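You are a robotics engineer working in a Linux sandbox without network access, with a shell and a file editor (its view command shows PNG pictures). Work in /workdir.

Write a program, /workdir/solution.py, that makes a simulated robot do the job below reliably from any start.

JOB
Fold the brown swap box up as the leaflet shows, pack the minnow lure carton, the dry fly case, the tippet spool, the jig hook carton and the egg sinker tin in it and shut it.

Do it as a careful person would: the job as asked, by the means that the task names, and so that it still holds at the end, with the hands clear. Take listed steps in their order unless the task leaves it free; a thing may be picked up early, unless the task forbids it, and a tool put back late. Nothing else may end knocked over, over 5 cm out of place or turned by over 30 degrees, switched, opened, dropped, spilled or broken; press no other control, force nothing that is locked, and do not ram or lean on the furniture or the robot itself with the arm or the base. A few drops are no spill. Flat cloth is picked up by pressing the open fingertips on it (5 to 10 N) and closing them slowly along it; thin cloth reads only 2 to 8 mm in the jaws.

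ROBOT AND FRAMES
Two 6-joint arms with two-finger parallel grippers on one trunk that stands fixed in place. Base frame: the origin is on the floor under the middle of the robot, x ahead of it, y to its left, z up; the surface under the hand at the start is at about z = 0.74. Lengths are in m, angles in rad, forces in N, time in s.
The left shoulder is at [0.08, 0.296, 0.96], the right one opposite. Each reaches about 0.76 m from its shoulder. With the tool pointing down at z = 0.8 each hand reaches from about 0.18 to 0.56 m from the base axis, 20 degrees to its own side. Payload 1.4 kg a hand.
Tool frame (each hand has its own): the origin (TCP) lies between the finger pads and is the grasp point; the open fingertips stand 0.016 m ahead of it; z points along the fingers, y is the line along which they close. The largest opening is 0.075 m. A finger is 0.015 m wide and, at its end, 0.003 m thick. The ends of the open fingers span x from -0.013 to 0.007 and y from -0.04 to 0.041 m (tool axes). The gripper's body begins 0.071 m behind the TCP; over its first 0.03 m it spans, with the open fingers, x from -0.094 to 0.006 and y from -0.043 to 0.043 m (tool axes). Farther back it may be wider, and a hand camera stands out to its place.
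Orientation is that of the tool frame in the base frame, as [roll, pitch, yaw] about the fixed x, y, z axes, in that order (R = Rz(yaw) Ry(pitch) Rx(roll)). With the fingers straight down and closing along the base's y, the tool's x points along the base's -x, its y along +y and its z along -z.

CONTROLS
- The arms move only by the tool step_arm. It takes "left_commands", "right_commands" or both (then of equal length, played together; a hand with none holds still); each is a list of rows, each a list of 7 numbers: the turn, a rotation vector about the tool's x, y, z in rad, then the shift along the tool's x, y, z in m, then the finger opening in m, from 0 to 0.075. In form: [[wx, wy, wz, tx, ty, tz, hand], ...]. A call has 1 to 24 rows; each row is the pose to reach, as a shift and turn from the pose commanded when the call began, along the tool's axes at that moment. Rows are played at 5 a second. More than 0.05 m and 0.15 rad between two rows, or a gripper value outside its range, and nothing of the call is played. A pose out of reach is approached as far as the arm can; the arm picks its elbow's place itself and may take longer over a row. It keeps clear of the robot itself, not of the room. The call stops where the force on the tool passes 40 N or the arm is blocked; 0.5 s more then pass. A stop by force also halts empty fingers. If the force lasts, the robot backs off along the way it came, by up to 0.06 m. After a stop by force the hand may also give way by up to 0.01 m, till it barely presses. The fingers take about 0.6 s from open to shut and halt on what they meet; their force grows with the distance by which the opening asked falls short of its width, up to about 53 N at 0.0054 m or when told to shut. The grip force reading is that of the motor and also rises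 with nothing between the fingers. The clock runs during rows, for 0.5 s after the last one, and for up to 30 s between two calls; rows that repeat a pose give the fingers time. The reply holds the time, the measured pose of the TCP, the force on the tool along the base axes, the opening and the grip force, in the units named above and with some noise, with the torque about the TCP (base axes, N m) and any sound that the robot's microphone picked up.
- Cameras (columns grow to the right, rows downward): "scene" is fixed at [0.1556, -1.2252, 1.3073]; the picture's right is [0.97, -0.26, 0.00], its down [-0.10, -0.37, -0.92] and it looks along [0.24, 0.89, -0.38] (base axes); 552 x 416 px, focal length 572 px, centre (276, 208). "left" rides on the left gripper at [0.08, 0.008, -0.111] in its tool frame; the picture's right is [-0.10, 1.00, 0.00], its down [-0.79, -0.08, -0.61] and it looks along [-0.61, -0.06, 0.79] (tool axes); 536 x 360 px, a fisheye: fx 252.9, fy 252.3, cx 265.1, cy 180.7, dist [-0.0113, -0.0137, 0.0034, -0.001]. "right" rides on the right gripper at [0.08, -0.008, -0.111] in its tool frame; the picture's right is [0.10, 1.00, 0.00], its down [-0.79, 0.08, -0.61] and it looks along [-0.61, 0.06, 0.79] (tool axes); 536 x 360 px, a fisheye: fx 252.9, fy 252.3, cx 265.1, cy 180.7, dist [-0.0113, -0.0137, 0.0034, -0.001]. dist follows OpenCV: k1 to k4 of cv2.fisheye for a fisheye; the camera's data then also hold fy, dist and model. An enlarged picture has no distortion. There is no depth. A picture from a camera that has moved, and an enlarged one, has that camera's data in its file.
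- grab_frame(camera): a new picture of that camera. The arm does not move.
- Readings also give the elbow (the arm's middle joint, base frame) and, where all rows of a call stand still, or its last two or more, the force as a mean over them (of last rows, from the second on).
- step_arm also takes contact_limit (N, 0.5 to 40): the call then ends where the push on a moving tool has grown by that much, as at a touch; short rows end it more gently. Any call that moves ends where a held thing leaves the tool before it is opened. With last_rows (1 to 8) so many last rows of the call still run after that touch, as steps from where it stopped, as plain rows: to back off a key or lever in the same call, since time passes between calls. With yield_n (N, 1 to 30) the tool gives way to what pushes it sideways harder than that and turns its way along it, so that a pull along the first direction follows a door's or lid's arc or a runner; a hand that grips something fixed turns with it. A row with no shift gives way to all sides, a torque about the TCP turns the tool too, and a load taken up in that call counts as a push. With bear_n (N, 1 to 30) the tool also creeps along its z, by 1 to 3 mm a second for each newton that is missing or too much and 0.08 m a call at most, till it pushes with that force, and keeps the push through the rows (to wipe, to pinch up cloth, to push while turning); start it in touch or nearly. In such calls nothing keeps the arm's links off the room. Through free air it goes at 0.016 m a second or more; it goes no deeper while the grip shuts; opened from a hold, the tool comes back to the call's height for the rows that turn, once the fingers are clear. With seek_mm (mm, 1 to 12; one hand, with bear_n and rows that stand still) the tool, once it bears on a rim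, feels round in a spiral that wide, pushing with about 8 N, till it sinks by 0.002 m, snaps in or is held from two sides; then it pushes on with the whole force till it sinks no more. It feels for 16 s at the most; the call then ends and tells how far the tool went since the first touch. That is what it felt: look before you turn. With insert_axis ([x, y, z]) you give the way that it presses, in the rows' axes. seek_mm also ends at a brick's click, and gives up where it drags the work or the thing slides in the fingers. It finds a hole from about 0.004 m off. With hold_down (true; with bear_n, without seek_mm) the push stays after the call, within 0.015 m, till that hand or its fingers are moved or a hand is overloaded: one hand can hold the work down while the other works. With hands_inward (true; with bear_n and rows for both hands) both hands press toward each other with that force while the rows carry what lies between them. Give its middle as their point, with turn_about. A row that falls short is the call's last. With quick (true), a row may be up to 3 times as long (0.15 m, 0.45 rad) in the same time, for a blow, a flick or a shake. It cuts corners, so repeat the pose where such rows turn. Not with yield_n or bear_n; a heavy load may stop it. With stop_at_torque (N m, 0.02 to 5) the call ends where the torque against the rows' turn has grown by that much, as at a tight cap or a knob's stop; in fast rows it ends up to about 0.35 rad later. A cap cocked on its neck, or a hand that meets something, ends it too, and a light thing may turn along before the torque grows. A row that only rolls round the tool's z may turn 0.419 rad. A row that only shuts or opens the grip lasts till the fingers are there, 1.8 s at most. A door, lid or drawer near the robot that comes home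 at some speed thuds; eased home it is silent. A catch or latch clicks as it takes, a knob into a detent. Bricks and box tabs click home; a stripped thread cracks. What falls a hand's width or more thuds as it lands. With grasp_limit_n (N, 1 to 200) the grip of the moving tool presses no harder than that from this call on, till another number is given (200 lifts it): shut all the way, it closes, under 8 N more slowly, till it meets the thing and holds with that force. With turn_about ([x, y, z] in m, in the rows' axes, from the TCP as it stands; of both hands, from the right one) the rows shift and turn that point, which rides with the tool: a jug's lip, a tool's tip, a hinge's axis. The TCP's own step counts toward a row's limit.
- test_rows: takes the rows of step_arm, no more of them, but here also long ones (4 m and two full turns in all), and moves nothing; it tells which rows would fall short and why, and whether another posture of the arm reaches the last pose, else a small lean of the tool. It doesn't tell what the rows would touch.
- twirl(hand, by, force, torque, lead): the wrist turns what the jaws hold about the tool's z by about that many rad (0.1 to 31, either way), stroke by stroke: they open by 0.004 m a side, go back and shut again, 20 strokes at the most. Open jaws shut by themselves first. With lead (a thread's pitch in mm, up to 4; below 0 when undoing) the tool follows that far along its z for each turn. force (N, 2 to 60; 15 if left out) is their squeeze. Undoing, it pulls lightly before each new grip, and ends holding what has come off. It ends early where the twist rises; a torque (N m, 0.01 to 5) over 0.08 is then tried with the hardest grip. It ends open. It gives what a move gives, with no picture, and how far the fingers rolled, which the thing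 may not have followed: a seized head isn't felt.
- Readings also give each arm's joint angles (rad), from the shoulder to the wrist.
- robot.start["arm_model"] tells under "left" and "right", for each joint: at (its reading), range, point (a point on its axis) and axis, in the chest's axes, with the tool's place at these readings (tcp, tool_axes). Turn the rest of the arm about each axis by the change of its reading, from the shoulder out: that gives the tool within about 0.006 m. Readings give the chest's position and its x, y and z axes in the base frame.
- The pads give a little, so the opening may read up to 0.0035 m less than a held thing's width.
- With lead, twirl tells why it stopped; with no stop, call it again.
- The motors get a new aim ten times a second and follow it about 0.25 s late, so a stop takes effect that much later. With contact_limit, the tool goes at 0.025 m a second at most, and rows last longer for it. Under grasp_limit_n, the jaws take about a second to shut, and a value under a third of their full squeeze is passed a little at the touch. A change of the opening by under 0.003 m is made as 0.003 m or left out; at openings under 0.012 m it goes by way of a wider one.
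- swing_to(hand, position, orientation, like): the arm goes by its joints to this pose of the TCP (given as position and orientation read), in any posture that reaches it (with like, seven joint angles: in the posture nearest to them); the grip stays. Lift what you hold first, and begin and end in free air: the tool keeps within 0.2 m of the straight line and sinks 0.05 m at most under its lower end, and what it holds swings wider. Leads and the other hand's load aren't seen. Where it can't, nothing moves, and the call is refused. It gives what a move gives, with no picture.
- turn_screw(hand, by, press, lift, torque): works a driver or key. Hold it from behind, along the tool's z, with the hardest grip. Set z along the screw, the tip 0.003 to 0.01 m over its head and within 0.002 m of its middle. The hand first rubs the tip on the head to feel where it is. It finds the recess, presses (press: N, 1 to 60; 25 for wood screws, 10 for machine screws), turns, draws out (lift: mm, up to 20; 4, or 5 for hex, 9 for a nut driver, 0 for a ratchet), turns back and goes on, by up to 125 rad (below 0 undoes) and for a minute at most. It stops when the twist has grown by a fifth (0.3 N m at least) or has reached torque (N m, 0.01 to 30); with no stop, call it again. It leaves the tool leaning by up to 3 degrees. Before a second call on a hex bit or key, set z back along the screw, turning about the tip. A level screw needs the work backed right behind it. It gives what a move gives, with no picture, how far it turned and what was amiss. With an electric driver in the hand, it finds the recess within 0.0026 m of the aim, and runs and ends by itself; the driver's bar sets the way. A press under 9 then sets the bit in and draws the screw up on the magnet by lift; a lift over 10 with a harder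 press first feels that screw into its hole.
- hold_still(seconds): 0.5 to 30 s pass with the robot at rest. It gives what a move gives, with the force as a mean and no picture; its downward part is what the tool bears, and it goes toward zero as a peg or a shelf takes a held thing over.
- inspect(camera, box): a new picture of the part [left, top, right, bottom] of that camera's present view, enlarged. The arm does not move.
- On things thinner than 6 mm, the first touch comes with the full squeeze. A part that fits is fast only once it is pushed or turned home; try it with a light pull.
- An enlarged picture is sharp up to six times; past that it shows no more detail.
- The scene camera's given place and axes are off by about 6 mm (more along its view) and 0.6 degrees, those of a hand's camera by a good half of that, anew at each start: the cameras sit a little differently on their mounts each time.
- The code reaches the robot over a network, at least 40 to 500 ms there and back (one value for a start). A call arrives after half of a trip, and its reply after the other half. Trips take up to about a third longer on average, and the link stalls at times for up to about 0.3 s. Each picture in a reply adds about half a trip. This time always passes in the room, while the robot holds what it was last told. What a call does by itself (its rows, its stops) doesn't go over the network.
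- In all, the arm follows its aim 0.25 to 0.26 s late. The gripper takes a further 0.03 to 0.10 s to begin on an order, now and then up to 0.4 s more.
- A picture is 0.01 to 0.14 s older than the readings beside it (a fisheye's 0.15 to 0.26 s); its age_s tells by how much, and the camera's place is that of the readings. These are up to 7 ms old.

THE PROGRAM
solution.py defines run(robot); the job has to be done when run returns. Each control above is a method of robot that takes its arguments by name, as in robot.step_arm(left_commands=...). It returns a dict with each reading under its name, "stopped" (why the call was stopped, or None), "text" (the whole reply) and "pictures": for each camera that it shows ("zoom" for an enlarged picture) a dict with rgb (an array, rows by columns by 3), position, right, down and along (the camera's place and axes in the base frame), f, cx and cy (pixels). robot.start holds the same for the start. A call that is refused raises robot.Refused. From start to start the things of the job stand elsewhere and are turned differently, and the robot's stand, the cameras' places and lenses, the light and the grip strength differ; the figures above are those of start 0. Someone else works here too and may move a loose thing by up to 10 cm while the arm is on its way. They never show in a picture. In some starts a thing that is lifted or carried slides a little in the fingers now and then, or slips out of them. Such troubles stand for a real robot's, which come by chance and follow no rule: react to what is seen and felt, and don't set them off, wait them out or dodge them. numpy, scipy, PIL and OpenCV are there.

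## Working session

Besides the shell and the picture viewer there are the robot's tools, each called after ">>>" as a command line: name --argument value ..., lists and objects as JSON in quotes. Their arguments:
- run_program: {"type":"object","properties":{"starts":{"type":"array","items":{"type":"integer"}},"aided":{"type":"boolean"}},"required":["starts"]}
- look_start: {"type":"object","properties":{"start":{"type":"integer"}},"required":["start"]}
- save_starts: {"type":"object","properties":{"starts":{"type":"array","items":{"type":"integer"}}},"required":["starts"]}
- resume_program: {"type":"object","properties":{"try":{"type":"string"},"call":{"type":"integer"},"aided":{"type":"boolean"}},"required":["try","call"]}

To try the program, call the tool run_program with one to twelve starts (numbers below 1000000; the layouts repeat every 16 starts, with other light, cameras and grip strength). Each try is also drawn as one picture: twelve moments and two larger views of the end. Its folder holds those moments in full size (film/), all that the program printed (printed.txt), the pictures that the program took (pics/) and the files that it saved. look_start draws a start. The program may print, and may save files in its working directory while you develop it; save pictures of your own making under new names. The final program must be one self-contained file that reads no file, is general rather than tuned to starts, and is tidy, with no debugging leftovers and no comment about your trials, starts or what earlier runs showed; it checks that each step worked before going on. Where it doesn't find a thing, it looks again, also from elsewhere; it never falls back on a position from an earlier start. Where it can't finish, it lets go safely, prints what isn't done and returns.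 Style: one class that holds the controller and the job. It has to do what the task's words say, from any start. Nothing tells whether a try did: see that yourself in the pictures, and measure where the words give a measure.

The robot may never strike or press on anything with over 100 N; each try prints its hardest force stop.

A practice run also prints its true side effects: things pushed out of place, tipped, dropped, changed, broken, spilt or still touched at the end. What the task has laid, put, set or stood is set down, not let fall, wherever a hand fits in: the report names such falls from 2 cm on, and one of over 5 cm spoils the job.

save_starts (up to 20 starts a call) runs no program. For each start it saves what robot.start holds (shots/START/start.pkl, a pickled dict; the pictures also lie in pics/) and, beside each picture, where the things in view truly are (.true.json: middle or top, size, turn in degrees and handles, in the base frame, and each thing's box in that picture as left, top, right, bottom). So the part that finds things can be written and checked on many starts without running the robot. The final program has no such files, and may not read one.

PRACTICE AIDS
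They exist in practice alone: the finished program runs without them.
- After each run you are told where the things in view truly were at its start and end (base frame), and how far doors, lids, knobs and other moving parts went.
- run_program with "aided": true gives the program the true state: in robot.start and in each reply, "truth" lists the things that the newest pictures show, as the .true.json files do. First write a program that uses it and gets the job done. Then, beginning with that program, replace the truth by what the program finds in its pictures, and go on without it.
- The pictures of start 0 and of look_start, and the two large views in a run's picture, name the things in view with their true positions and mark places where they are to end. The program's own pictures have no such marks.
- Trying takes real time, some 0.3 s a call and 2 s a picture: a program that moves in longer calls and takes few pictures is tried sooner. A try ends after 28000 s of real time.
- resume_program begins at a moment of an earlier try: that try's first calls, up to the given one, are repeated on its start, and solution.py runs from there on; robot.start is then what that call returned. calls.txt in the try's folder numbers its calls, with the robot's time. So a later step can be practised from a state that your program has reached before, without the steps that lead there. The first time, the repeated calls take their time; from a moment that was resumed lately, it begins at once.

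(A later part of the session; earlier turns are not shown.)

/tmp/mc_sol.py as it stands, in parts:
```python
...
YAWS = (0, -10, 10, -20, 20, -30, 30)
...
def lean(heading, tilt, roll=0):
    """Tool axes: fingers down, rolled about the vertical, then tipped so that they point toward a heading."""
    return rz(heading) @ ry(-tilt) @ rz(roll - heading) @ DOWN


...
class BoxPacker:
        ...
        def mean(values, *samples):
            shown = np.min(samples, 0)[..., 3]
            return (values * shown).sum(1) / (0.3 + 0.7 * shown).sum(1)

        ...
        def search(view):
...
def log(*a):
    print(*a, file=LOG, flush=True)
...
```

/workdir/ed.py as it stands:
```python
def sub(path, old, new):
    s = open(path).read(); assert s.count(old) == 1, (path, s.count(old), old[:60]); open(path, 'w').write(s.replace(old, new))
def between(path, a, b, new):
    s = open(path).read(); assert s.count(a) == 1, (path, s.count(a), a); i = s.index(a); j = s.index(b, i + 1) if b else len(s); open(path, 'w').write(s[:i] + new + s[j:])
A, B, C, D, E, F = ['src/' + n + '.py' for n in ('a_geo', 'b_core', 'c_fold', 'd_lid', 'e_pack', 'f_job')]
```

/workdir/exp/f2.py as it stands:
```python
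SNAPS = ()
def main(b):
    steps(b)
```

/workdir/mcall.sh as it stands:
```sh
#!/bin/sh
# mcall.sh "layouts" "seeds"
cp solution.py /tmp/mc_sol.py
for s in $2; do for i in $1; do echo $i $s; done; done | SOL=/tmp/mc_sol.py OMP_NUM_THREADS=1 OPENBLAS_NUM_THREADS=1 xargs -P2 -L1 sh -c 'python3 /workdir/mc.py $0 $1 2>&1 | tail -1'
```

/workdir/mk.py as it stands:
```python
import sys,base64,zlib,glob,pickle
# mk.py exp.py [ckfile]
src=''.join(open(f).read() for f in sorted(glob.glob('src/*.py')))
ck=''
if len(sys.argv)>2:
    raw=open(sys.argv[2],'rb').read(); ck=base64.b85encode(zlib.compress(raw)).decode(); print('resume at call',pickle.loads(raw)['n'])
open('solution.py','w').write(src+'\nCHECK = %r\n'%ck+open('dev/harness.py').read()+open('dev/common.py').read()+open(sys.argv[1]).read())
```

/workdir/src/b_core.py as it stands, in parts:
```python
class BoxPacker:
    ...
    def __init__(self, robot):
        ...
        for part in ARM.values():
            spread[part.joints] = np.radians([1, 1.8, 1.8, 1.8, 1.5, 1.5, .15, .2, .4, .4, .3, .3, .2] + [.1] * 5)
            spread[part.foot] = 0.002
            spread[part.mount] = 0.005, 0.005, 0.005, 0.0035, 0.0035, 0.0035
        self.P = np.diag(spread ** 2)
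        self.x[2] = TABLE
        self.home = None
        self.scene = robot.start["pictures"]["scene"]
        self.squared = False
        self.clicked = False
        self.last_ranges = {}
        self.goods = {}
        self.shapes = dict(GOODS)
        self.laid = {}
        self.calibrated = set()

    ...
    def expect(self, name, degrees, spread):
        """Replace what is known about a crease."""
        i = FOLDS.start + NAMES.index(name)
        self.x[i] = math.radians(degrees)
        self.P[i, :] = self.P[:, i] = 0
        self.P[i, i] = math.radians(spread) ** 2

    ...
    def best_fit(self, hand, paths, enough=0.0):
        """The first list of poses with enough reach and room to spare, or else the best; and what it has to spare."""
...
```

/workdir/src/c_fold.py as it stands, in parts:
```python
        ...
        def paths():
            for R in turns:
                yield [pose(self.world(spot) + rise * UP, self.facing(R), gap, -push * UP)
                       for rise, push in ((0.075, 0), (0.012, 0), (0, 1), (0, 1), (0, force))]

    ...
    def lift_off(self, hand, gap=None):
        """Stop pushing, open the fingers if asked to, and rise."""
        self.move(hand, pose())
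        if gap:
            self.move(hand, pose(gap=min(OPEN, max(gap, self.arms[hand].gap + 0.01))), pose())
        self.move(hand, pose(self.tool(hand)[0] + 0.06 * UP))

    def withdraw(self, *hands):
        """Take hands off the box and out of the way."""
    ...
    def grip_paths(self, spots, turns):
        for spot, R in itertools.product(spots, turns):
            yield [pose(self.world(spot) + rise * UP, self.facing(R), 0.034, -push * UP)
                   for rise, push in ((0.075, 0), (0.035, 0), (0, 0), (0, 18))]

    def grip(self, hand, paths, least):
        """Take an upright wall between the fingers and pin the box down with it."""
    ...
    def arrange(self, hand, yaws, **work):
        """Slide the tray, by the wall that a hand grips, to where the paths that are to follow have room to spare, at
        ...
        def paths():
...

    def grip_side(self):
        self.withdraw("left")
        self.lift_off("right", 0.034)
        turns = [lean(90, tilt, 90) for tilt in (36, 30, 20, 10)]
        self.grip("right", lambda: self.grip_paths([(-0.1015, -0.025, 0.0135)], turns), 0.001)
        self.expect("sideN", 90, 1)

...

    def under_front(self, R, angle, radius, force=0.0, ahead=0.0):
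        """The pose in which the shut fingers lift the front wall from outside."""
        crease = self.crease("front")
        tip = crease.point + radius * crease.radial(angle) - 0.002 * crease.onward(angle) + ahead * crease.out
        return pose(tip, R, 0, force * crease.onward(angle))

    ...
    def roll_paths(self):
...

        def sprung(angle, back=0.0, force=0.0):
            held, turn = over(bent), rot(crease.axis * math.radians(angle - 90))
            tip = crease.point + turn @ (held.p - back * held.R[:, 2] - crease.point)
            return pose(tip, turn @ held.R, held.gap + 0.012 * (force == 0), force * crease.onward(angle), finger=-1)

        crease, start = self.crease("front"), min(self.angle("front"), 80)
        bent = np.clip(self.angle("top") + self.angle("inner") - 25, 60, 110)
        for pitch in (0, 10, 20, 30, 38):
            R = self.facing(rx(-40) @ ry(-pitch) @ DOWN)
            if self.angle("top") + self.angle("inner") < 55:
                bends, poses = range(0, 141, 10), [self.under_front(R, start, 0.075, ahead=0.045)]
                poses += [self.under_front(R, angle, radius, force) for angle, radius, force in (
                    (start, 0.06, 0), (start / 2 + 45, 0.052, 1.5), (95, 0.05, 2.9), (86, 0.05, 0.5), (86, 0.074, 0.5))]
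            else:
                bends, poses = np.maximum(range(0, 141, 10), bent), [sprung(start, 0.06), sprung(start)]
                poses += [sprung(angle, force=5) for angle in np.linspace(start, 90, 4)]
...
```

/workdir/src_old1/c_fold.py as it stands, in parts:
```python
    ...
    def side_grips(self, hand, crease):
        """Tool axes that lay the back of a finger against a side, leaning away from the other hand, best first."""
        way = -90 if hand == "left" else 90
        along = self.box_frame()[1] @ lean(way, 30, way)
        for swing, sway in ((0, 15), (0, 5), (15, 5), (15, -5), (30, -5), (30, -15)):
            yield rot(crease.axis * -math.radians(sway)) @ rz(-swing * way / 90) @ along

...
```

```bash
cd /workdir && sed -i 's/self\.squared/self.nudged/g' src/*.py && sed -n '/===== fold_ears/,/===== fold_front/p' runs/063_start78/log.txt | grep -E "lead|TROUBLE" | cut -c1-150 | head -16; python3 mk.py exp/f2.py && sh mcall.sh "14" "0 1 2 3 4 5 6 7 8 9 10 11 12 13 14 15 16 17 18 19 20 21 22 23" | cut -c1-420
```

```text
  look 0265 0.89 lead 6  d 1 1 -0 at 402 -303 0 bearN -3/86
  look 0277 0.92 lead 13  d -0 0 -0 at 402 -303 0 bearN -1/92
  look 0289 0.92 lead 11  d -0 0 -0 at 402 -303 0 bearN -1/95
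  look 0301 0.91 lead 13  d -1 0 -0 at 401 -302 0 bearN 0/97
  look 0313 0.90 lead 6  d -0 1 0 at 401 -301 0 bearN 0/101
  remark TROUBLE an ear does not stay in
  look 0322 0.95 lead 5  d -0 -1 -0 at 401 -302 0 bearN 100/101
  look 0326 0.90 lead 8  d -1 -1 0 at 401 -303 0 bearN -3/101
  look 0347 0.92 lead 15  d 1 1 0 at 402 -302 0 bearN 0/101
  look 0359 0.93 lead 12  d -0 -1 -0 at 401 -304 0 bearN -1/101
  look 0371 0.94 lead 15  d -0 0 -0 at 402 -303 0 bearN -1/101
  look 0383 0.93 lead 14  d 1 0 0 at 402 -302 0 bearN 0/101
  look 0395 0.92 lead 6  d 0 0 0 at 402 -302 0 bearN 100/101
  remark TROUBLE an ear does not stay in
  look 0404 0.95 lead 20  d 1 0 0 at 403 -302 0 bearN 101/101
  look 0442 0.91 lead 34  d 0 0 -0 at 376 -302 0 bearF 90/89
14 1 OK  519  | 
14 2 OK  547 l:pick_paths=-5 l:transfer=-5 | 
14 0 BAD 322  | 'the left hand has no room to work')@fold_front>roll_front>approach>first_fit [ 359. -214.  -10.] || 'the left hand has no room to work')@fold_front>roll_front>approach>first_fit [ 360. -215.  -10.] || 'the left hand has no room to work')@fold_front>roll_front>approach>first_fit [ 360. -215.  -10.]
14 3 OK  544 l:grip_front=-7 | 
14 4 OK  528  | 
14 5 OK  537  | 
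14 6 OK  588 r:grip_side=-14 | 'the left hand has no room to work')@fold_front>roll_front>approach>first_fit [ 360. -194.    0.]
14 7 OK  548  | 'the left hand has no room to work')@fold_front>roll_front>approach>first_fit [ 359. -195.    1.]
14 8 OK  535  | 
14 9 OK  554  | 
14 11 OK  548  | 
14 10 OK  571  | 'the left hand has no room to work')@fold_front>roll_front>approach>first_fit [ 360. -209.  -10.]
14 12 OK  544  | 
14 13 OK  541  | 
14 14 OK  592  | 'the left hand has no room to work')@fold_front>roll_front>approach>first_fit [ 392. -207.    1.]
14 15 OK  549 l:roll_front=-6 | 
14 16 OK  534  | 
14 18 OK  547  | 
14 17 OK  560 l:square_side=-5 l:pick_paths=-5 | 'the left hand has no room to work')@fold_front>roll_front>approach>first_fit [ 363. -216.  -10.]
14 19 OK  520  | 
14 20 OK  543 l:roll_front=-7 | 'the left hand has no room to work')@pack>transfer>approach>first_fit>best_fit>pick_paths>first_fit [ 417. -192.   -9.]
14 21 OK  544  | 
14 22 OK  570  | 'the left hand has no room to work')@fold_front>roll_front>approach>first_fit [ 362. -190.    0.]
14 23 OK  587  | 'the left hand has no room to work')@fold_front>roll_front>approach>first_fit [ 369. -214.   -8.] || 'the left hand has no room to work')@pack>transfer>approach>first_fit>best_fit>pick_paths>first_fit [ 418. -197.   11.]
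```

```bash
cd /workdir; for d in 14_0 14_6 14_7 14_14; do echo "== $d"; sed -n '/===== fold_front/,/===== fold_back/p' /tmp/mc/$d/log.txt | cut -c1-150; done; grep -n "YAWS\|ELBOW" src/*.py; sed -n '/^def inverse/,/^def /p' src/a_geo.py; python3 - <<'EOF'
import glob,re,numpy as np
D=[]
for f in sorted(glob.glob('/workdir/runs/06[2-4]*/log.txt')):
    L=open(f).read().split('\n'); step=''
    for i,l in enumerate(L):
        if l.startswith('====='): step=l[6:]
        if 'remark arrange' in l:
            for m in L[i+1:i+6]:
                r=re.search(r'look .* d (-?\d+) (-?\d+) (-?\d+) at',m)
                if r: D.append((step,*map(int,r.groups()))); break
for s in ('fold_front','fold_back','fold_wings','pack','shut'):
    a=np.array([d[1:] for d in D if d[0]==s])
    if len(a): print(s,len(a),a.mean(0).round(1),a.std(0).round(1),np.abs(a).max(0))
EOF
```

```text
== 14_0
===== fold_front
 remark grip_side fit right 0.018 [ 0.4   -0.294 -0.015]
 remark grip_side fit right 0.017 [ 0.4   -0.294 -0.012]
 remark raise_front fit left 0.016 [ 0.4   -0.294 -0.012]
 remark raise_front fit left 0.016 [ 0.401 -0.294 -0.007]
 remark arrange arrange -0.011 [  0.36   -0.212 -10.   ] [ 0.401 -0.294  0.003]
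 remark grip_side fit right 0.002 [ 0.36  -0.212 -0.175]
 remark grip_side fit right 0.001 [ 0.359 -0.214 -0.167]
 remark arrange arrange -0.03 [ 0.359 -0.214 -9.564] [ 0.359 -0.214 -0.167]
 remark persist TROUBLE RuntimeError('the left hand has no room to work') [ 0.359 -0.214 -0.167]
 remark grip_side fit right 0.002 [ 0.36  -0.214 -0.18 ]
 remark grip_side fit right 0.002 [ 0.36  -0.214 -0.181]
 remark arrange arrange -0.03 [  0.36   -0.214 -10.389] [ 0.36  -0.214 -0.181]
 remark grip_side fit right 0.002 [ 0.36  -0.214 -0.181]
 remark grip_side fit right 0.002 [ 0.36  -0.215 -0.181]
 remark arrange arrange -0.03 [  0.36   -0.215 -10.386] [ 0.36  -0.215 -0.181]
 remark persist TROUBLE RuntimeError('the left hand has no room to work') [ 0.36  -0.215 -0.181]
 remark grip_side fit right 0.002 [ 0.361 -0.214 -0.178]
 remark grip_side fit right 0.002 [ 0.361 -0.215 -0.176]
 remark arrange arrange -0.03 [  0.361  -0.215 -10.095] [ 0.361 -0.215 -0.176]
 remark grip_side fit right 0.002 [ 0.361 -0.215 -0.176]
 remark grip_side fit right 0.002 [ 0.36  -0.215 -0.173]
 remark arrange arrange -0.03 [ 0.36  -0.215 -9.905] [ 0.36  -0.215 -0.173]
 remark persist TROUBLE RuntimeError('the left hand has no room to work') [ 0.36  -0.215 -0.173]
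GAVE UP
== 14_6
===== fold_front
 remark grip_side fit right 0.013 [ 0.394 -0.306 -0.008]
 remark grip_side fit right 0.015 [ 0.394 -0.305 -0.01 ]
 remark raise_front fit left 0.018 [ 0.394 -0.305 -0.01 ]
 remark raise_front fit left 0.019 [ 0.394 -0.305 -0.008]
 remark arrange arrange -0.003 [  0.359  -0.222 -20.   ] [ 0.395 -0.307 -0.02 ]
 remark grip_side fit right -0.007 [ 0.359 -0.222 -0.349]
 remark grip_side fit right -0.014 [ 0.352 -0.219 -0.347]
 remark arrange arrange -0.031 [ 0.36  -0.194  0.   ] [ 0.352 -0.219 -0.347]
 remark persist TROUBLE RuntimeError('the left hand has no room to work') [ 0.36  -0.194  0.   ]
 remark grip_side fit right 0.028 [ 0.365 -0.201  0.012]
 remark grip_side fit right 0.028 [ 0.366 -0.2    0.012]
 remark roll_front fit left 0.012 [ 0.366 -0.2    0.012]
 remark roll_front fit left 0.013 [ 0.366 -0.199  0.009]
 remark fold_front fit left 0.072 [ 0.366 -0.199  0.009]
 remark fold_front fit left 0.072 [ 0.365 -0.199  0.006]
===== fold_back
== 14_7
===== fold_front
 remark grip_side fit right 0.005 [ 0.396 -0.293  0.019]
 remark grip_side fit right 0.007 [ 0.396 -0.293  0.016]
 remark raise_front fit left 0.015 [ 0.396 -0.293  0.016]
 remark raise_front fit left 0.016 [ 0.396 -0.293  0.016]
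 remark arrange arrange 0.007 [ 0.361 -0.187  0.   ] [ 0.396 -0.292  0.017]
 remark roll_front fit left 0.01 [ 0.361 -0.187  0.   ]
 remark persist TROUBLE RuntimeError('the left hand has no room to work') [ 0.359 -0.195  0.014]
 remark grip_side fit right 0.012 [ 0.361 -0.194 -0.001]
 remark grip_side fit right 0.012 [ 0.361 -0.194 -0.004]
 remark roll_front fit left 0.008 [ 0.361 -0.194 -0.004]
 remark roll_front fit left 0.01 [ 0.362 -0.193 -0.008]
 remark fold_front fit left 0.067 [ 0.362 -0.193 -0.008]
 remark fold_front fit left 0.067 [ 0.362 -0.193 -0.006]
===== fold_back
== 14_14
===== fold_front
 remark grip_side fit right 0.022 [ 0.404 -0.297 -0.004]
 remark grip_side fit right 0.021 [ 0.404 -0.297 -0.001]
 remark raise_front fit left 0.021 [ 0.404 -0.297 -0.001]
 remark raise_front fit left 0.02 [ 0.404 -0.297 -0.004]
 remark arrange arrange -0.002 [ 0.385 -0.199  0.   ] [ 0.403 -0.295  0.008]
 remark roll_front fit left 0.0 [ 0.385 -0.199  0.   ]
 remark persist TROUBLE RuntimeError('the left hand has no room to work') [ 0.392 -0.207  0.02 ]
 remark grip_side fit right 0.037 [ 0.389 -0.205  0.039]
 remark grip_side fit right 0.037 [ 0.39  -0.204  0.036]
 remark roll_front fit left 0.013 [ 0.39  -0.204  0.036]
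 remark roll_front fit left 0.012 [ 0.39  -0.204  0.037]
 remark fold_front fit left 0.075 [ 0.39  -0.204  0.037]
 remark fold_front fit left 0.075 [ 0.39  -0.205  0.04 ]
===== fold_back
src/a_geo.py:23:ELBOW = 0.46
src/a_geo.py:26:YAWS = (0, -10, 10, -20, 20, -30, 30)
src/a_geo.py:383:    elbow = max(needed, ELBOW)
src/a_geo.py:387:    return q, min((q - arm.low).min(), (arm.high - q).min(), needed - ELBOW, 2 * (0.985 - fold))
src/b_core.py:20:            arm.low[2] = ELBOW
src/c_fold.py:375:            if self.arrange("right", YAWS, left=paths) > -0.003:
src/d_lid.py:17:                self.arrange("right", YAWS)
src/d_lid.py:21:                self.arrange("left", YAWS, left=paths)
src/d_lid.py:211:            if self.arrange("left", YAWS, **work) > -0.003:
def inverse(arm, p, R):
    """Joint angles for a pose, and the room left to the joints' limits in rad (below 0: out of reach)."""
    side = np.sign(arm.rest_axes[0, 2])
    wrist = p + R @ arm.wrist - arm.rest_points[0]
    heading = math.atan2(wrist[1], wrist[0])
    M = rot((0, 0, -heading)) @ R @ arm.rest_tool.T
    yaw = math.acos(np.clip(M[1, 1], -1, 1))
    pitch = math.atan2(side * M[0, 1], side * M[2, 1]) % (2 * math.pi)
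    roll = math.atan2(side * M[1, 0], -side * M[1, 2])
    shoulder, upper, fore, palm = np.diff(arm.rest_points[[0, 1, 2, 3, 5]], axis=0)[:, [0, 2]]
    out = math.hypot(wrist[0], wrist[1]) - shoulder[0] - palm[1] * math.sin(pitch)
    rise = wrist[2] - shoulder[1] - palm[1] * math.cos(pitch)
    a, b = upper[1], math.hypot(*fore)
    fold = (out * out + rise * rise - a * a - b * b) / (2 * a * b)
    needed = math.acos(np.clip(fold, -1, 1)) - math.atan2(*fore)
    elbow = max(needed, ELBOW)
    bend = elbow + math.atan2(*fore)
    lift = math.atan2(out, rise) - math.atan2(b * math.sin(bend), a + b * math.cos(bend))
    q = vec(side * heading, lift, elbow, pitch - lift - elbow, yaw, roll)
    return q, min((q - arm.low).min(), (arm.high - q).min(), needed - ELBOW, 2 * (0.985 - fold))


def error_terms(arm, q, slack):
fold_front 14 [-0.5 -1.9 -0.1] [1.7 2.  0.5] [3 5 1]
fold_back 71 [-1.2 -4.1 -0.1] [3.9 3.8 0.6] [21 17  3]
fold_wings 116 [-0.   1.6  0.1] [2.7 3.1 0.7] [14 10  2]
pack 36 [ 2.3 -0.4  0. ] [2.  2.7 0.6] [8 6 1]
shut 15 [1.5 2.  0.2] [2.3 2.4 0.9] [5 7 2]
```

```bash
cd /workdir && cat > /tmp/e.py <<'EOF'
from ed import *
between(C,'    def grip_side(self):','    def under_front(self','''    def side_grips(self, tilts=(36, 30, 20, 10)):
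        """Ways for the right hand to grip the near side, leaning away from the front wall."""
        return self.grip_paths([(-0.1015, -0.025, 0.0135)], [lean(90, tilt, 90) for tilt in tilts])

    def grip_side(self):
        self.withdraw("left")
        self.lift_off("right", 0.034)
        self.grip("right", self.side_grips, 0.001)
        self.expect("sideN", 90, 1)

    def make_room(self, paths):
        """Hold the tray by its near side where the left hand has room for some paths. If the right hand is in their
        way everywhere, it first slides the tray to where it can take a grip that leans farther off."""
        if self.arms["right"].gap < 0.001 or not self.arms["right"].wrench.any():
            self.grip_side()
        if self.best_fit("left", paths())[0] < 0.002 or self.x[0] < self.home[0] - 0.094:
            self.withdraw("left")
            if self.arrange("right", YAWS, left=paths) < -0.002:
                self.arrange("right", YAWS, right=lambda: self.side_grips([36]))
                self.grip_side()
                self.arrange("right", YAWS, left=paths)

''')
sub(C,'for pitch in (0, 10, 20, 30, 38):','for pitch in (0, 10, 20, 25, 30, 38):')
EOF
PYTHONPATH=. python3 /tmp/e.py && python3 mk.py exp/f2.py && sh mcall.sh "14" "0 1 2 3 4 5 6 7 8 9 10 11 12 13 14 15 16 17 18 19 20 21 22 23" | cut -c1-420
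```

```text
14 1 OK  519  | 
14 0 OK  541  | 
14 3 OK  544 l:grip_front=-7 | 
14 2 OK  544  | 
14 4 OK  531  | 
14 5 OK  539  | 
14 6 OK  549  | 
14 7 OK  548  | 'the left hand has no room to work')@fold_front>roll_front>approach>first_fit [ 359. -195.    1.]
14 8 OK  535  | 
14 9 OK  554  | 
14 10 OK  557  | 
14 11 OK  549  | 
14 12 OK  545  | 
14 13 OK  541  | 
14 14 OK  560  | 
14 15 OK  550 l:pick_paths=-13 l:transfer=-13 | 
14 16 OK  534  | 
14 17 OK  566 l:square_side=-5 l:pick_paths=-5 | 
14 18 OK  526  | 
14 19 OK  542  | 'the left hand has no room to work')@pack>transfer>approach>first_fit>best_fit>pick_paths>first_fit [ 362. -221.  -22.]
14 20 OK  538  | 
14 21 OK  544  | 
14 22 OK  551  | 
14 23 OK  558  | 
```

>>> run_program --starts '[126,142,158,174,137]' --aided true

```text
start 126: the program ran to its end; ended at 1596 s after 933 calls; force stops 1, the hardest at 40 N; side effects: none; picture: runs/067_start126/film.png
truly, at the start (base frame, m): brown swap box middle [0.45, -0.29, 0.741], turned -180.0 degrees; minnow lure carton middle [0.566, 0.007, 0.76], turned -100.0 degrees; brown swap box inside top [0.45, -0.292, 0.743], turned -180.0 degrees; dry fly case middle [0.488, 0.06, 0.757], turned -100.0 degrees; tippet spool middle [0.401, -0.023, 0.757], turned 109.0 degrees; jig hook carton middle [0.473, -0.031, 0.757], turned -100.0 degrees; egg sinker tin middle [0.313, 0.052, 0.755], turned 3.0 degrees; swap goods board middle [0.462, 0.024, 0.744], turned -100.0 degrees; brown swap box right front ear middle [0.327, -0.185, 0.741], turned to -0.0 degrees (shut 90.0, open 0.0); brown swap box right side middle [0.327, -0.29, 0.741], turned to 0.0 degrees (shut 90.0, open 0.0); brown swap box wall top middle [0.45, -0.162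, 0.741], turned to -0.0 degrees (shut 90.0, open 0.0); brown swap box front wall middle [0.45, -0.187, 0.741], turned to -0.0 degrees (shut 90.0, open 0.0); brown swap box inner wall middle [0.45, -0.138, 0.741], turned to 0.0 degrees (shut 90.0, open 0.0); brown swap box right back ear middle [0.327, -0.393, 0.741], turned to 0.0 degrees (shut 90.0, open 0.0); brown swap box back wall middle [0.45, -0.394, 0.741], turned to -0.0 degrees (shut 90.0, open 0.0); brown swap box left front ear middle [0.573, -0.185, 0.741], turned to -0.0 degrees (shut 90.0, open 0.0)
truly, at the end (base frame, m): brown swap box middle [0.354, -0.224, 0.741], turned 162.0 degrees; brown swap box inside top [0.353, -0.226, 0.743], turned 162.0 degrees; brown swap box back wall middle [0.329, -0.303, 0.763], turned to 87.0 degrees (shut 90.0, open 0.0); brown swap box right back ear middle [0.256, -0.275, 0.763], turned to 89.3 degrees (shut 90.0, open 0.0); brown swap box lid middle [0.352, -0.231, 0.785], turned to 92.7 degrees (shut 90.0, open 0.0); brown swap box right lid wing middle [0.26, -0.199, 0.768], turned to 87.8 degrees (shut 90.0, open 0.0); brown swap box left side middle [0.451, -0.255, 0.763], turned to 89.1 degrees (shut 90.0, open 0.0); brown swap box right side middle [0.257, -0.193, 0.763], turned to 89.2 degrees (shut 90.0, open 0.0); brown swap box wall top middle [0.378, -0.149, 0.785], turned to 81.2 degrees (shut 90.0, open 0.0); brown swap box lid flap middle [0.375, -0.157, 0.768], turned to 86.7 degrees (shut 90.0, open 0.0); brown swap box inner wall middle [0.377, -0.153, 0.764], turned to 97.7 degrees (shut 90.0, open 0.0); brown swap box front wall middle [0.379, -0.146, 0.763], turned to 89.4 degrees (shut 90.0, open 0.0); brown swap box right front ear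 middle [0.307, -0.127, 0.763], turned to 89.5 degrees (shut 90.0, open 0.0)
truly, parts that move: brown swap box right front ear turns from 90 (shut) to 0 (open) degrees: -0 at the start, -11.2 to 157.7 on the way, 89.5 at the end; brown swap box right side turns from 90 (shut) to 0 (open) degrees: 0 at the start, 0 to 139.7 on the way, 89.2 at the end; brown swap box wall top turns from 90 (shut) to 0 (open) degrees: -0 at the start, -0.3 to 96.4 on the way, 81.2 at the end; brown swap box front wall turns from 90 (shut) to 0 (open) degrees: -0 at the start, -1.7 to 90.8 on the way, 89.4 at the end; brown swap box inner wall turns from 90 (shut) to 0 (open) degrees: 0 at the start, -0.1 to 107.9 on the way, 97.7 at the end; brown swap box right back ear turns from 90 (shut) to 0 (open) degrees: 0 at the start, -11.2 to 147.3 on the way, 89.3 at the end; brown swap box back wall turns from 90 (shut) to 0 (open) degrees: -0 at the start, -0.1 to 90.6 on the way, 87 at the end; brown swap box left front ear turns from 90 (shut) to 0 (open) degrees: -0 at the start, -27.9 to 152.5 on the way, 89.5 at the end

start 142: the program ran to its end; ended at 1557 s after 901 calls; force stops 1, the hardest at 43 N; side effects: none; picture: runs/067_start142/film.png
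truly, at the start (base frame, m): brown swap box middle [0.45, -0.29, 0.741], turned -180.0 degrees; minnow lure carton middle [0.566, 0.007, 0.76], turned -100.0 degrees; brown swap box inside top [0.45, -0.292, 0.743], turned -180.0 degrees; dry fly case middle [0.488, 0.06, 0.757], turned -100.0 degrees; tippet spool middle [0.401, -0.023, 0.757], turned 109.0 degrees; jig hook carton middle [0.473, -0.031, 0.757], turned -100.0 degrees; egg sinker tin middle [0.313, 0.052, 0.755], turned 3.0 degrees; brown swap box right front ear middle [0.327, -0.185, 0.741], turned to -0.0 degrees (shut 90.0, open 0.0); brown swap box right side middle [0.327, -0.29, 0.741], turned to 0.0 degrees (shut 90.0, open 0.0); brown swap box front wall middle [0.45, -0.187, 0.741], turned to -0.0 degrees (shut 90.0, open 0.0); brown swap box wall top middle [0.45, -0.162, 0.741], turned to -0.0 degrees (shut 90.0, open 0.0); brown swap box inner wall middle [0.45, -0.138, 0.741], turned to 0.0 degrees (shut 90.0, open 0.0); swap goods board middle [0.462, 0.024, 0.744], turned -100.0 degrees; brown swap box right back ear middle [0.327, -0.393, 0.741], turned to 0.0 degrees (shut 90.0, open 0.0); brown swap box back wall middle [0.45, -0.394, 0.741], turned to -0.0 degrees (shut 90.0, open 0.0); brown swap box left front ear middle [0.573, -0.185, 0.741], turned to -0.0 degrees (shut 90.0, open 0.0)
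truly, at the end (base frame, m): brown swap box middle [0.352, -0.223, 0.741], turned 161.0 degrees; brown swap box inside top [0.352, -0.224, 0.743], turned 161.0 degrees; brown swap box back wall middle [0.326, -0.301, 0.763], turned to 87.0 degrees (shut 90.0, open 0.0); brown swap box right back ear middle [0.254, -0.272, 0.763], turned to 89.4 degrees (shut 90.0, open 0.0); brown swap box lid middle [0.35, -0.229, 0.785], turned to 92.8 degrees (shut 90.0, open 0.0); brown swap box right lid wing middle [0.258, -0.195, 0.768], turned to 88.0 degrees (shut 90.0, open 0.0); brown swap box left side middle [0.449, -0.255, 0.763], turned to 89.1 degrees (shut 90.0, open 0.0); brown swap box right side middle [0.256, -0.19, 0.763], turned to 89.1 degrees (shut 90.0, open 0.0); brown swap box wall top middle [0.377, -0.148, 0.785], turned to 80.5 degrees (shut 90.0, open 0.0); brown swap box lid flap middle [0.375, -0.156, 0.768], turned to 86.6 degrees (shut 90.0, open 0.0); brown swap box inner wall middle [0.376, -0.152, 0.765], turned to 98.4 degrees (shut 90.0, open 0.0); brown swap box front wall middle [0.378, -0.145, 0.763], turned to 89.4 degrees (shut 90.0, open 0.0); brown swap box right front ear middle [0.306, -0.124, 0.763], turned to 89.5 degrees (shut 90.0, open 0.0)
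truly, parts that move: brown swap box right front ear turns from 90 (shut) to 0 (open) degrees: -0 at the start, -13.2 to 159.6 on the way, 89.5 at the end; brown swap box right side turns from 90 (shut) to 0 (open) degrees: 0 at the start, 0 to 140.7 on the way, 89.1 at the end; brown swap box front wall turns from 90 (shut) to 0 (open) degrees: -0 at the start, -1.5 to 91 on the way, 89.4 at the end; brown swap box wall top turns from 90 (shut) to 0 (open) degrees: -0 at the start, -0.2 to 94.7 on the way, 80.5 at the end; brown swap box inner wall turns from 90 (shut) to 0 (open) degrees: 0 at the start, -0.1 to 106.5 on the way, 98.4 at the end; brown swap box right back ear turns from 90 (shut) to 0 (open) degrees: 0 at the start, -13.2 to 145.1 on the way, 89.4 at the end; brown swap box back wall turns from 90 (shut) to 0 (open) degrees: -0 at the start, -0 to 90.6 on the way, 87 at the end; brown swap box left front ear turns from 90 (shut) to 0 (open) degrees: -0 at the start, -28.1 to 151.5 on the way, 89.5 at the end

start 158: the program ran to its end; ended at 1789 s after 933 calls; force stops 0; side effects: none; picture: runs/067_start158/film.png
truly, at the start (base frame, m): brown swap box middle [0.45, -0.29, 0.741], turned -180.0 degrees; minnow lure carton middle [0.566, 0.007, 0.76], turned -100.0 degrees; brown swap box inside top [0.45, -0.292, 0.743], turned -180.0 degrees; dry fly case middle [0.488, 0.06, 0.757], turned -100.0 degrees; tippet spool middle [0.401, -0.023, 0.757], turned 109.0 degrees; jig hook carton middle [0.473, -0.031, 0.757], turned -100.0 degrees; egg sinker tin middle [0.313, 0.052, 0.755], turned 3.0 degrees; brown swap box right front ear middle [0.327, -0.185, 0.741], turned to -0.0 degrees (shut 90.0, open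 0.0); brown swap box right side middle [0.327, -0.29, 0.741], turned to 0.0 degrees (shut 90.0, open 0.0); brown swap box wall top middle [0.45, -0.162, 0.741], turned to -0.0 degrees (shut 90.0, open 0.0); brown swap box front wall middle [0.45, -0.187, 0.741], turned to -0.0 degrees (shut 90.0, open 0.0); brown swap box inner wall middle [0.45, -0.138, 0.741], turned to 0.0 degrees (shut 90.0, open 0.0); brown swap box right back ear middle [0.327, -0.393, 0.741], turned to 0.0 degrees (shut 90.0, open 0.0); swap goods board middle [0.462, 0.024, 0.744], turned -100.0 degrees; brown swap box back wall middle [0.45, -0.394, 0.741], turned to -0.0 degrees (shut 90.0, open 0.0); brown swap box left front ear middle [0.573, -0.185, 0.741], turned to -0.0 degrees (shut 90.0, open 0.0)
truly, at the end (base frame, m): brown swap box middle [0.353, -0.217, 0.741], turned 162.0 degrees; brown swap box inside top [0.352, -0.218, 0.743], turned 162.0 degrees; brown swap box back wall middle [0.327, -0.295, 0.763], turned to 87.0 degrees (shut 90.0, open 0.0); brown swap box left back ear middle [0.402, -0.315, 0.763], turned to 89.3 degrees (shut 90.0, open 0.0); brown swap box right back ear middle [0.255, -0.267, 0.763], turned to 89.3 degrees (shut 90.0, open 0.0); brown swap box lid middle [0.351, -0.223, 0.785], turned to 92.7 degrees (shut 90.0, open 0.0); brown swap box left lid wing middle [0.444, -0.251, 0.768], turned to 87.9 degrees (shut 90.0, open 0.0); brown swap box right lid wing middle [0.259, -0.19, 0.768], turned to 87.8 degrees (shut 90.0, open 0.0); brown swap box left side middle [0.45, -0.248, 0.763], turned to 89.1 degrees (shut 90.0, open 0.0); brown swap box right side middle [0.256, -0.185, 0.763], turned to 89.1 degrees (shut 90.0, open 0.0); brown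 swap box wall top middle [0.377, -0.142, 0.785], turned to 81.4 degrees (shut 90.0, open 0.0); brown swap box lid flap middle [0.375, -0.15, 0.768], turned to 86.7 degrees (shut 90.0, open 0.0); brown swap box inner wall middle [0.376, -0.146, 0.764], turned to 97.6 degrees (shut 90.0, open 0.0); brown swap box front wall middle [0.378, -0.139, 0.763], turned to 89.4 degrees (shut 90.0, open 0.0); brown swap box right front ear middle [0.306, -0.119, 0.763], turned to 89.5 degrees (shut 90.0, open 0.0)
truly, parts that move: brown swap box right front ear turns from 90 (shut) to 0 (open) degrees: -0 at the start, -16.7 to 158.6 on the way, 89.5 at the end; brown swap box right side turns from 90 (shut) to 0 (open) degrees: 0 at the start, 0 to 141.8 on the way, 89.1 at the end; brown swap box wall top turns from 90 (shut) to 0 (open) degrees: -0 at the start, -0.1 to 95.9 on the way, 81.4 at the end; brown swap box front wall turns from 90 (shut) to 0 (open) degrees: -0 at the start, -1.3 to 91 on the way, 89.4 at the end; brown swap box inner wall turns from 90 (shut) to 0 (open) degrees: 0 at the start, 0 to 107.4 on the way, 97.6 at the end; brown swap box right back ear turns from 90 (shut) to 0 (open) degrees: 0 at the start, -16.7 to 145.3 on the way, 89.3 at the end; brown swap box back wall turns from 90 (shut) to 0 (open) degrees: -0 at the start, -0.3 to 90.6 on the way, 87 at the end; brown swap box left front ear turns from 90 (shut) to 0 (open) degrees: -0 at the start, -21 to 154.3 on the way, 89.5 at the end

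start 174: the program ran to its end; ended at 1239 s after 679 calls; force stops 0; side effects: none; picture: runs/067_start174/film.png
truly, at the start (base frame, m): brown swap box middle [0.45, -0.29, 0.741], turned -180.0 degrees; minnow lure carton middle [0.566, 0.007, 0.76], turned -100.0 degrees; brown swap box inside top [0.45, -0.292, 0.743], turned -180.0 degrees; dry fly case middle [0.488, 0.06, 0.757], turned -100.0 degrees; tippet spool middle [0.401, -0.023, 0.757], turned 109.0 degrees; jig hook carton middle [0.473, -0.031, 0.757], turned -100.0 degrees; egg sinker tin middle [0.313, 0.052, 0.755], turned 3.0 degrees; brown swap box right front ear middle [0.327, -0.185, 0.741], turned to -0.0 degrees (shut 90.0, open 0.0); brown swap box right side middle [0.327, -0.29, 0.741], turned to 0.0 degrees (shut 90.0, open 0.0); brown swap box front wall middle [0.45, -0.187, 0.741], turned to -0.0 degrees (shut 90.0, open 0.0); brown swap box wall top middle [0.45, -0.162, 0.741], turned to -0.0 degrees (shut 90.0, open 0.0); brown swap box inner wall middle [0.45, -0.138, 0.741], turned to 0.0 degrees (shut 90.0, open 0.0); brown swap box right back ear middle [0.327, -0.393, 0.741], turned to 0.0 degrees (shut 90.0, open 0.0); swap goods board middle [0.462, 0.024, 0.744], turned -100.0 degrees; brown swap box back wall middle [0.45, -0.394, 0.741], turned to -0.0 degrees (shut 90.0, open 0.0); brown swap box left front ear middle [0.573, -0.185, 0.741], turned to -0.0 degrees (shut 90.0, open 0.0)
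truly, at the end (base frame, m): brown swap box middle [0.427, -0.229, 0.741], turned 138.0 degrees; minnow lure carton middle [0.566, 0.007, 0.76], turned -100.0 degrees; brown swap box inside top [0.426, -0.23, 0.743], turned 138.0 degrees; dry fly case middle [0.488, 0.06, 0.757], turned -100.0 degrees; tippet spool middle [0.401, -0.023, 0.757], turned 109.0 degrees; jig hook carton middle [0.473, -0.031, 0.757], turned -100.0 degrees; egg sinker tin middle [0.313, 0.052, 0.755], turned 3.0 degrees; brown swap box lid flap middle [0.298, -0.374, 0.919], turned to -1.3 degrees (shut 90.0, open 0.0); brown swap box lid middle [0.327, -0.341, 0.837], turned to 22.6 degrees (shut 90.0, open 0.0); brown swap box left lid wing middle [0.408, -0.396, 0.847], turned to 88.1 degrees (shut 90.0, open 0.0); brown swap box right lid wing middle [0.242, -0.266, 0.839], turned to 0.6 degrees (shut 90.0, open 0.0); brown swap box back wall middle [0.362, -0.302, 0.755], turned to 39.6 degrees (shut 90.0, open 0.0); brown swap box left back ear middle [0.433, -0.339, 0.763], turned to 91.4 degrees (shut 90.0, open 0.0); brown swap box right back ear middle [0.317, -0.236, 0.763], turned to 87.1 degrees (shut 90.0, open 0.0); brown swap box left side middle [0.503, -0.297, 0.763], turned to 88.7 degrees (shut 90.0, open 0.0); brown swap box right side middle [0.351, -0.161, 0.763], turned to 88.8 degrees (shut 90.0, open 0.0)
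truly, parts that move: brown swap box right front ear turns from 90 (shut) to 0 (open) degrees: -0 at the start, -12.4 to 159.9 on the way, 89.5 at the end; brown swap box right side turns from 90 (shut) to 0 (open) degrees: 0 at the start, 0 to 140.3 on the way, 88.8 at the end; brown swap box front wall turns from 90 (shut) to 0 (open) degrees: -0 at the start, -0.2 to 91 on the way, 89.4 at the end; brown swap box wall top turns from 90 (shut) to 0 (open) degrees: -0 at the start, -0 to 95.8 on the way, 80.8 at the end; brown swap box inner wall turns from 90 (shut) to 0 (open) degrees: 0 at the start, 0 to 107.2 on the way, 98.1 at the end; brown swap box right back ear turns from 90 (shut) to 0 (open) degrees: 0 at the start, -12.4 to 146.1 on the way, 87.1 at the end; brown swap box back wall turns from 90 (shut) to 0 (open) degrees: -0 at the start, -0.4 to 90.6 on the way, 39.6 at the end; brown swap box left front ear turns from 90 (shut) to 0 (open) degrees: -0 at the start, -27 to 153.4 on the way, 89.5 at the end

start 137: the program ran to its end; ended at 1761 s after 870 calls; force stops 0; side effects: none; picture: runs/067_start137/film.png
truly, at the start (base frame, m): brown swap box middle [0.35, -0.24, 0.741], turned -180.0 degrees; minnow lure carton middle [0.462, 0.062, 0.76], turned -98.0 degrees; brown swap box inside top [0.35, -0.242, 0.743], turned -180.0 degrees; dry fly case middle [0.383, 0.114, 0.757], turned -98.0 degrees; tippet spool middle [0.227, 0.169, 0.756], turned 90.0 degrees; jig hook carton middle [0.371, 0.023, 0.757], turned -98.0 degrees; egg sinker tin middle [0.216, 0.003, 0.758], turned 136.0 degrees; brown swap box front wall middle [0.35, -0.137, 0.741], turned to -0.0 degrees (shut 90.0, open 0.0); brown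 swap box right front ear middle [0.227, -0.135, 0.741], turned to -0.0 degrees (shut 90.0, open 0.0); brown swap box wall top middle [0.35, -0.112, 0.741], turned to -0.0 degrees (shut 90.0, open 0.0); brown swap box inner wall middle [0.35, -0.088, 0.741], turned to 0.0 degrees (shut 90.0, open 0.0); brown swap box right side middle [0.227, -0.24, 0.741], turned to 0.0 degrees (shut 90.0, open 0.0); brown swap box left front ear middle [0.473, -0.135, 0.741], turned to -0.0 degrees (shut 90.0, open 0.0); brown swap box right back ear middle [0.227, -0.343, 0.741], turned to 0.0 degrees (shut 90.0, open 0.0); brown swap box back wall middle [0.35, -0.344, 0.741], turned to -0.0 degrees (shut 90.0, open 0.0); brown swap box left side middle [0.473, -0.24, 0.741], turned to 0.0 degrees (shut 90.0, open 0.0)
truly, at the end (base frame, m): brown swap box middle [0.401, -0.206, 0.741], turned 163.0 degrees; brown swap box inside top [0.401, -0.208, 0.743], turned 163.0 degrees; brown swap box back wall middle [0.377, -0.285, 0.763], turned to 87.0 degrees (shut 90.0, open 0.0); brown swap box right back ear middle [0.304, -0.258, 0.763], turned to 89.4 degrees (shut 90.0, open 0.0); brown swap box lid middle [0.399, -0.213, 0.785], turned to 92.9 degrees (shut 90.0, open 0.0); brown swap box right lid wing middle [0.306, -0.182, 0.768], turned to 87.5 degrees (shut 90.0, open 0.0); brown swap box right side middle [0.304, -0.176, 0.763], turned to 89.1 degrees (shut 90.0, open 0.0); brown swap box left side middle [0.499, -0.236, 0.763], turned to 89.1 degrees (shut 90.0, open 0.0); brown swap box wall top middle [0.424, -0.131, 0.785], turned to 80.5 degrees (shut 90.0, open 0.0); brown swap box lid flap middle [0.422, -0.139, 0.767], turned to 86.5 degrees (shut 90.0,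 open 0.0); brown swap box inner wall middle [0.423, -0.134, 0.765], turned to 98.4 degrees (shut 90.0, open 0.0); brown swap box right front ear middle [0.353, -0.109, 0.763], turned to 89.5 degrees (shut 90.0, open 0.0); brown swap box front wall middle [0.425, -0.128, 0.763], turned to 89.4 degrees (shut 90.0, open 0.0); swap goods board middle [0.358, 0.077, 0.744], turned -98.0 degrees; box leaflet middle [0.666, -0.287, 0.873], turned -85.0 degrees
truly, parts that move: brown swap box front wall turns from 90 (shut) to 0 (open) degrees: -0 at the start, -1 to 91.1 on the way, 89.4 at the end; brown swap box right front ear turns from 90 (shut) to 0 (open) degrees: -0 at the start, -12.2 to 154.8 on the way, 89.5 at the end; brown swap box wall top turns from 90 (shut) to 0 (open) degrees: -0 at the start, -0 to 96.8 on the way, 80.5 at the end; brown swap box inner wall turns from 90 (shut) to 0 (open) degrees: 0 at the start, 0 to 106.8 on the way, 98.4 at the end; brown swap box right side turns from 90 (shut) to 0 (open) degrees: 0 at the start, 0 to 140.2 on the way, 89.1 at the end; brown swap box left front ear turns from 90 (shut) to 0 (open) degrees: -0 at the start, -19.1 to 152.4 on the way, 89.5 at the end; brown swap box right back ear turns from 90 (shut) to 0 (open) degrees: 0 at the start, -12.2 to 153.3 on the way, 89.4 at the end; brown swap box back wall turns from 90 (shut) to 0 (open) degrees: -0 at the start, -0 to 90.6 on the way, 87 at the end
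```

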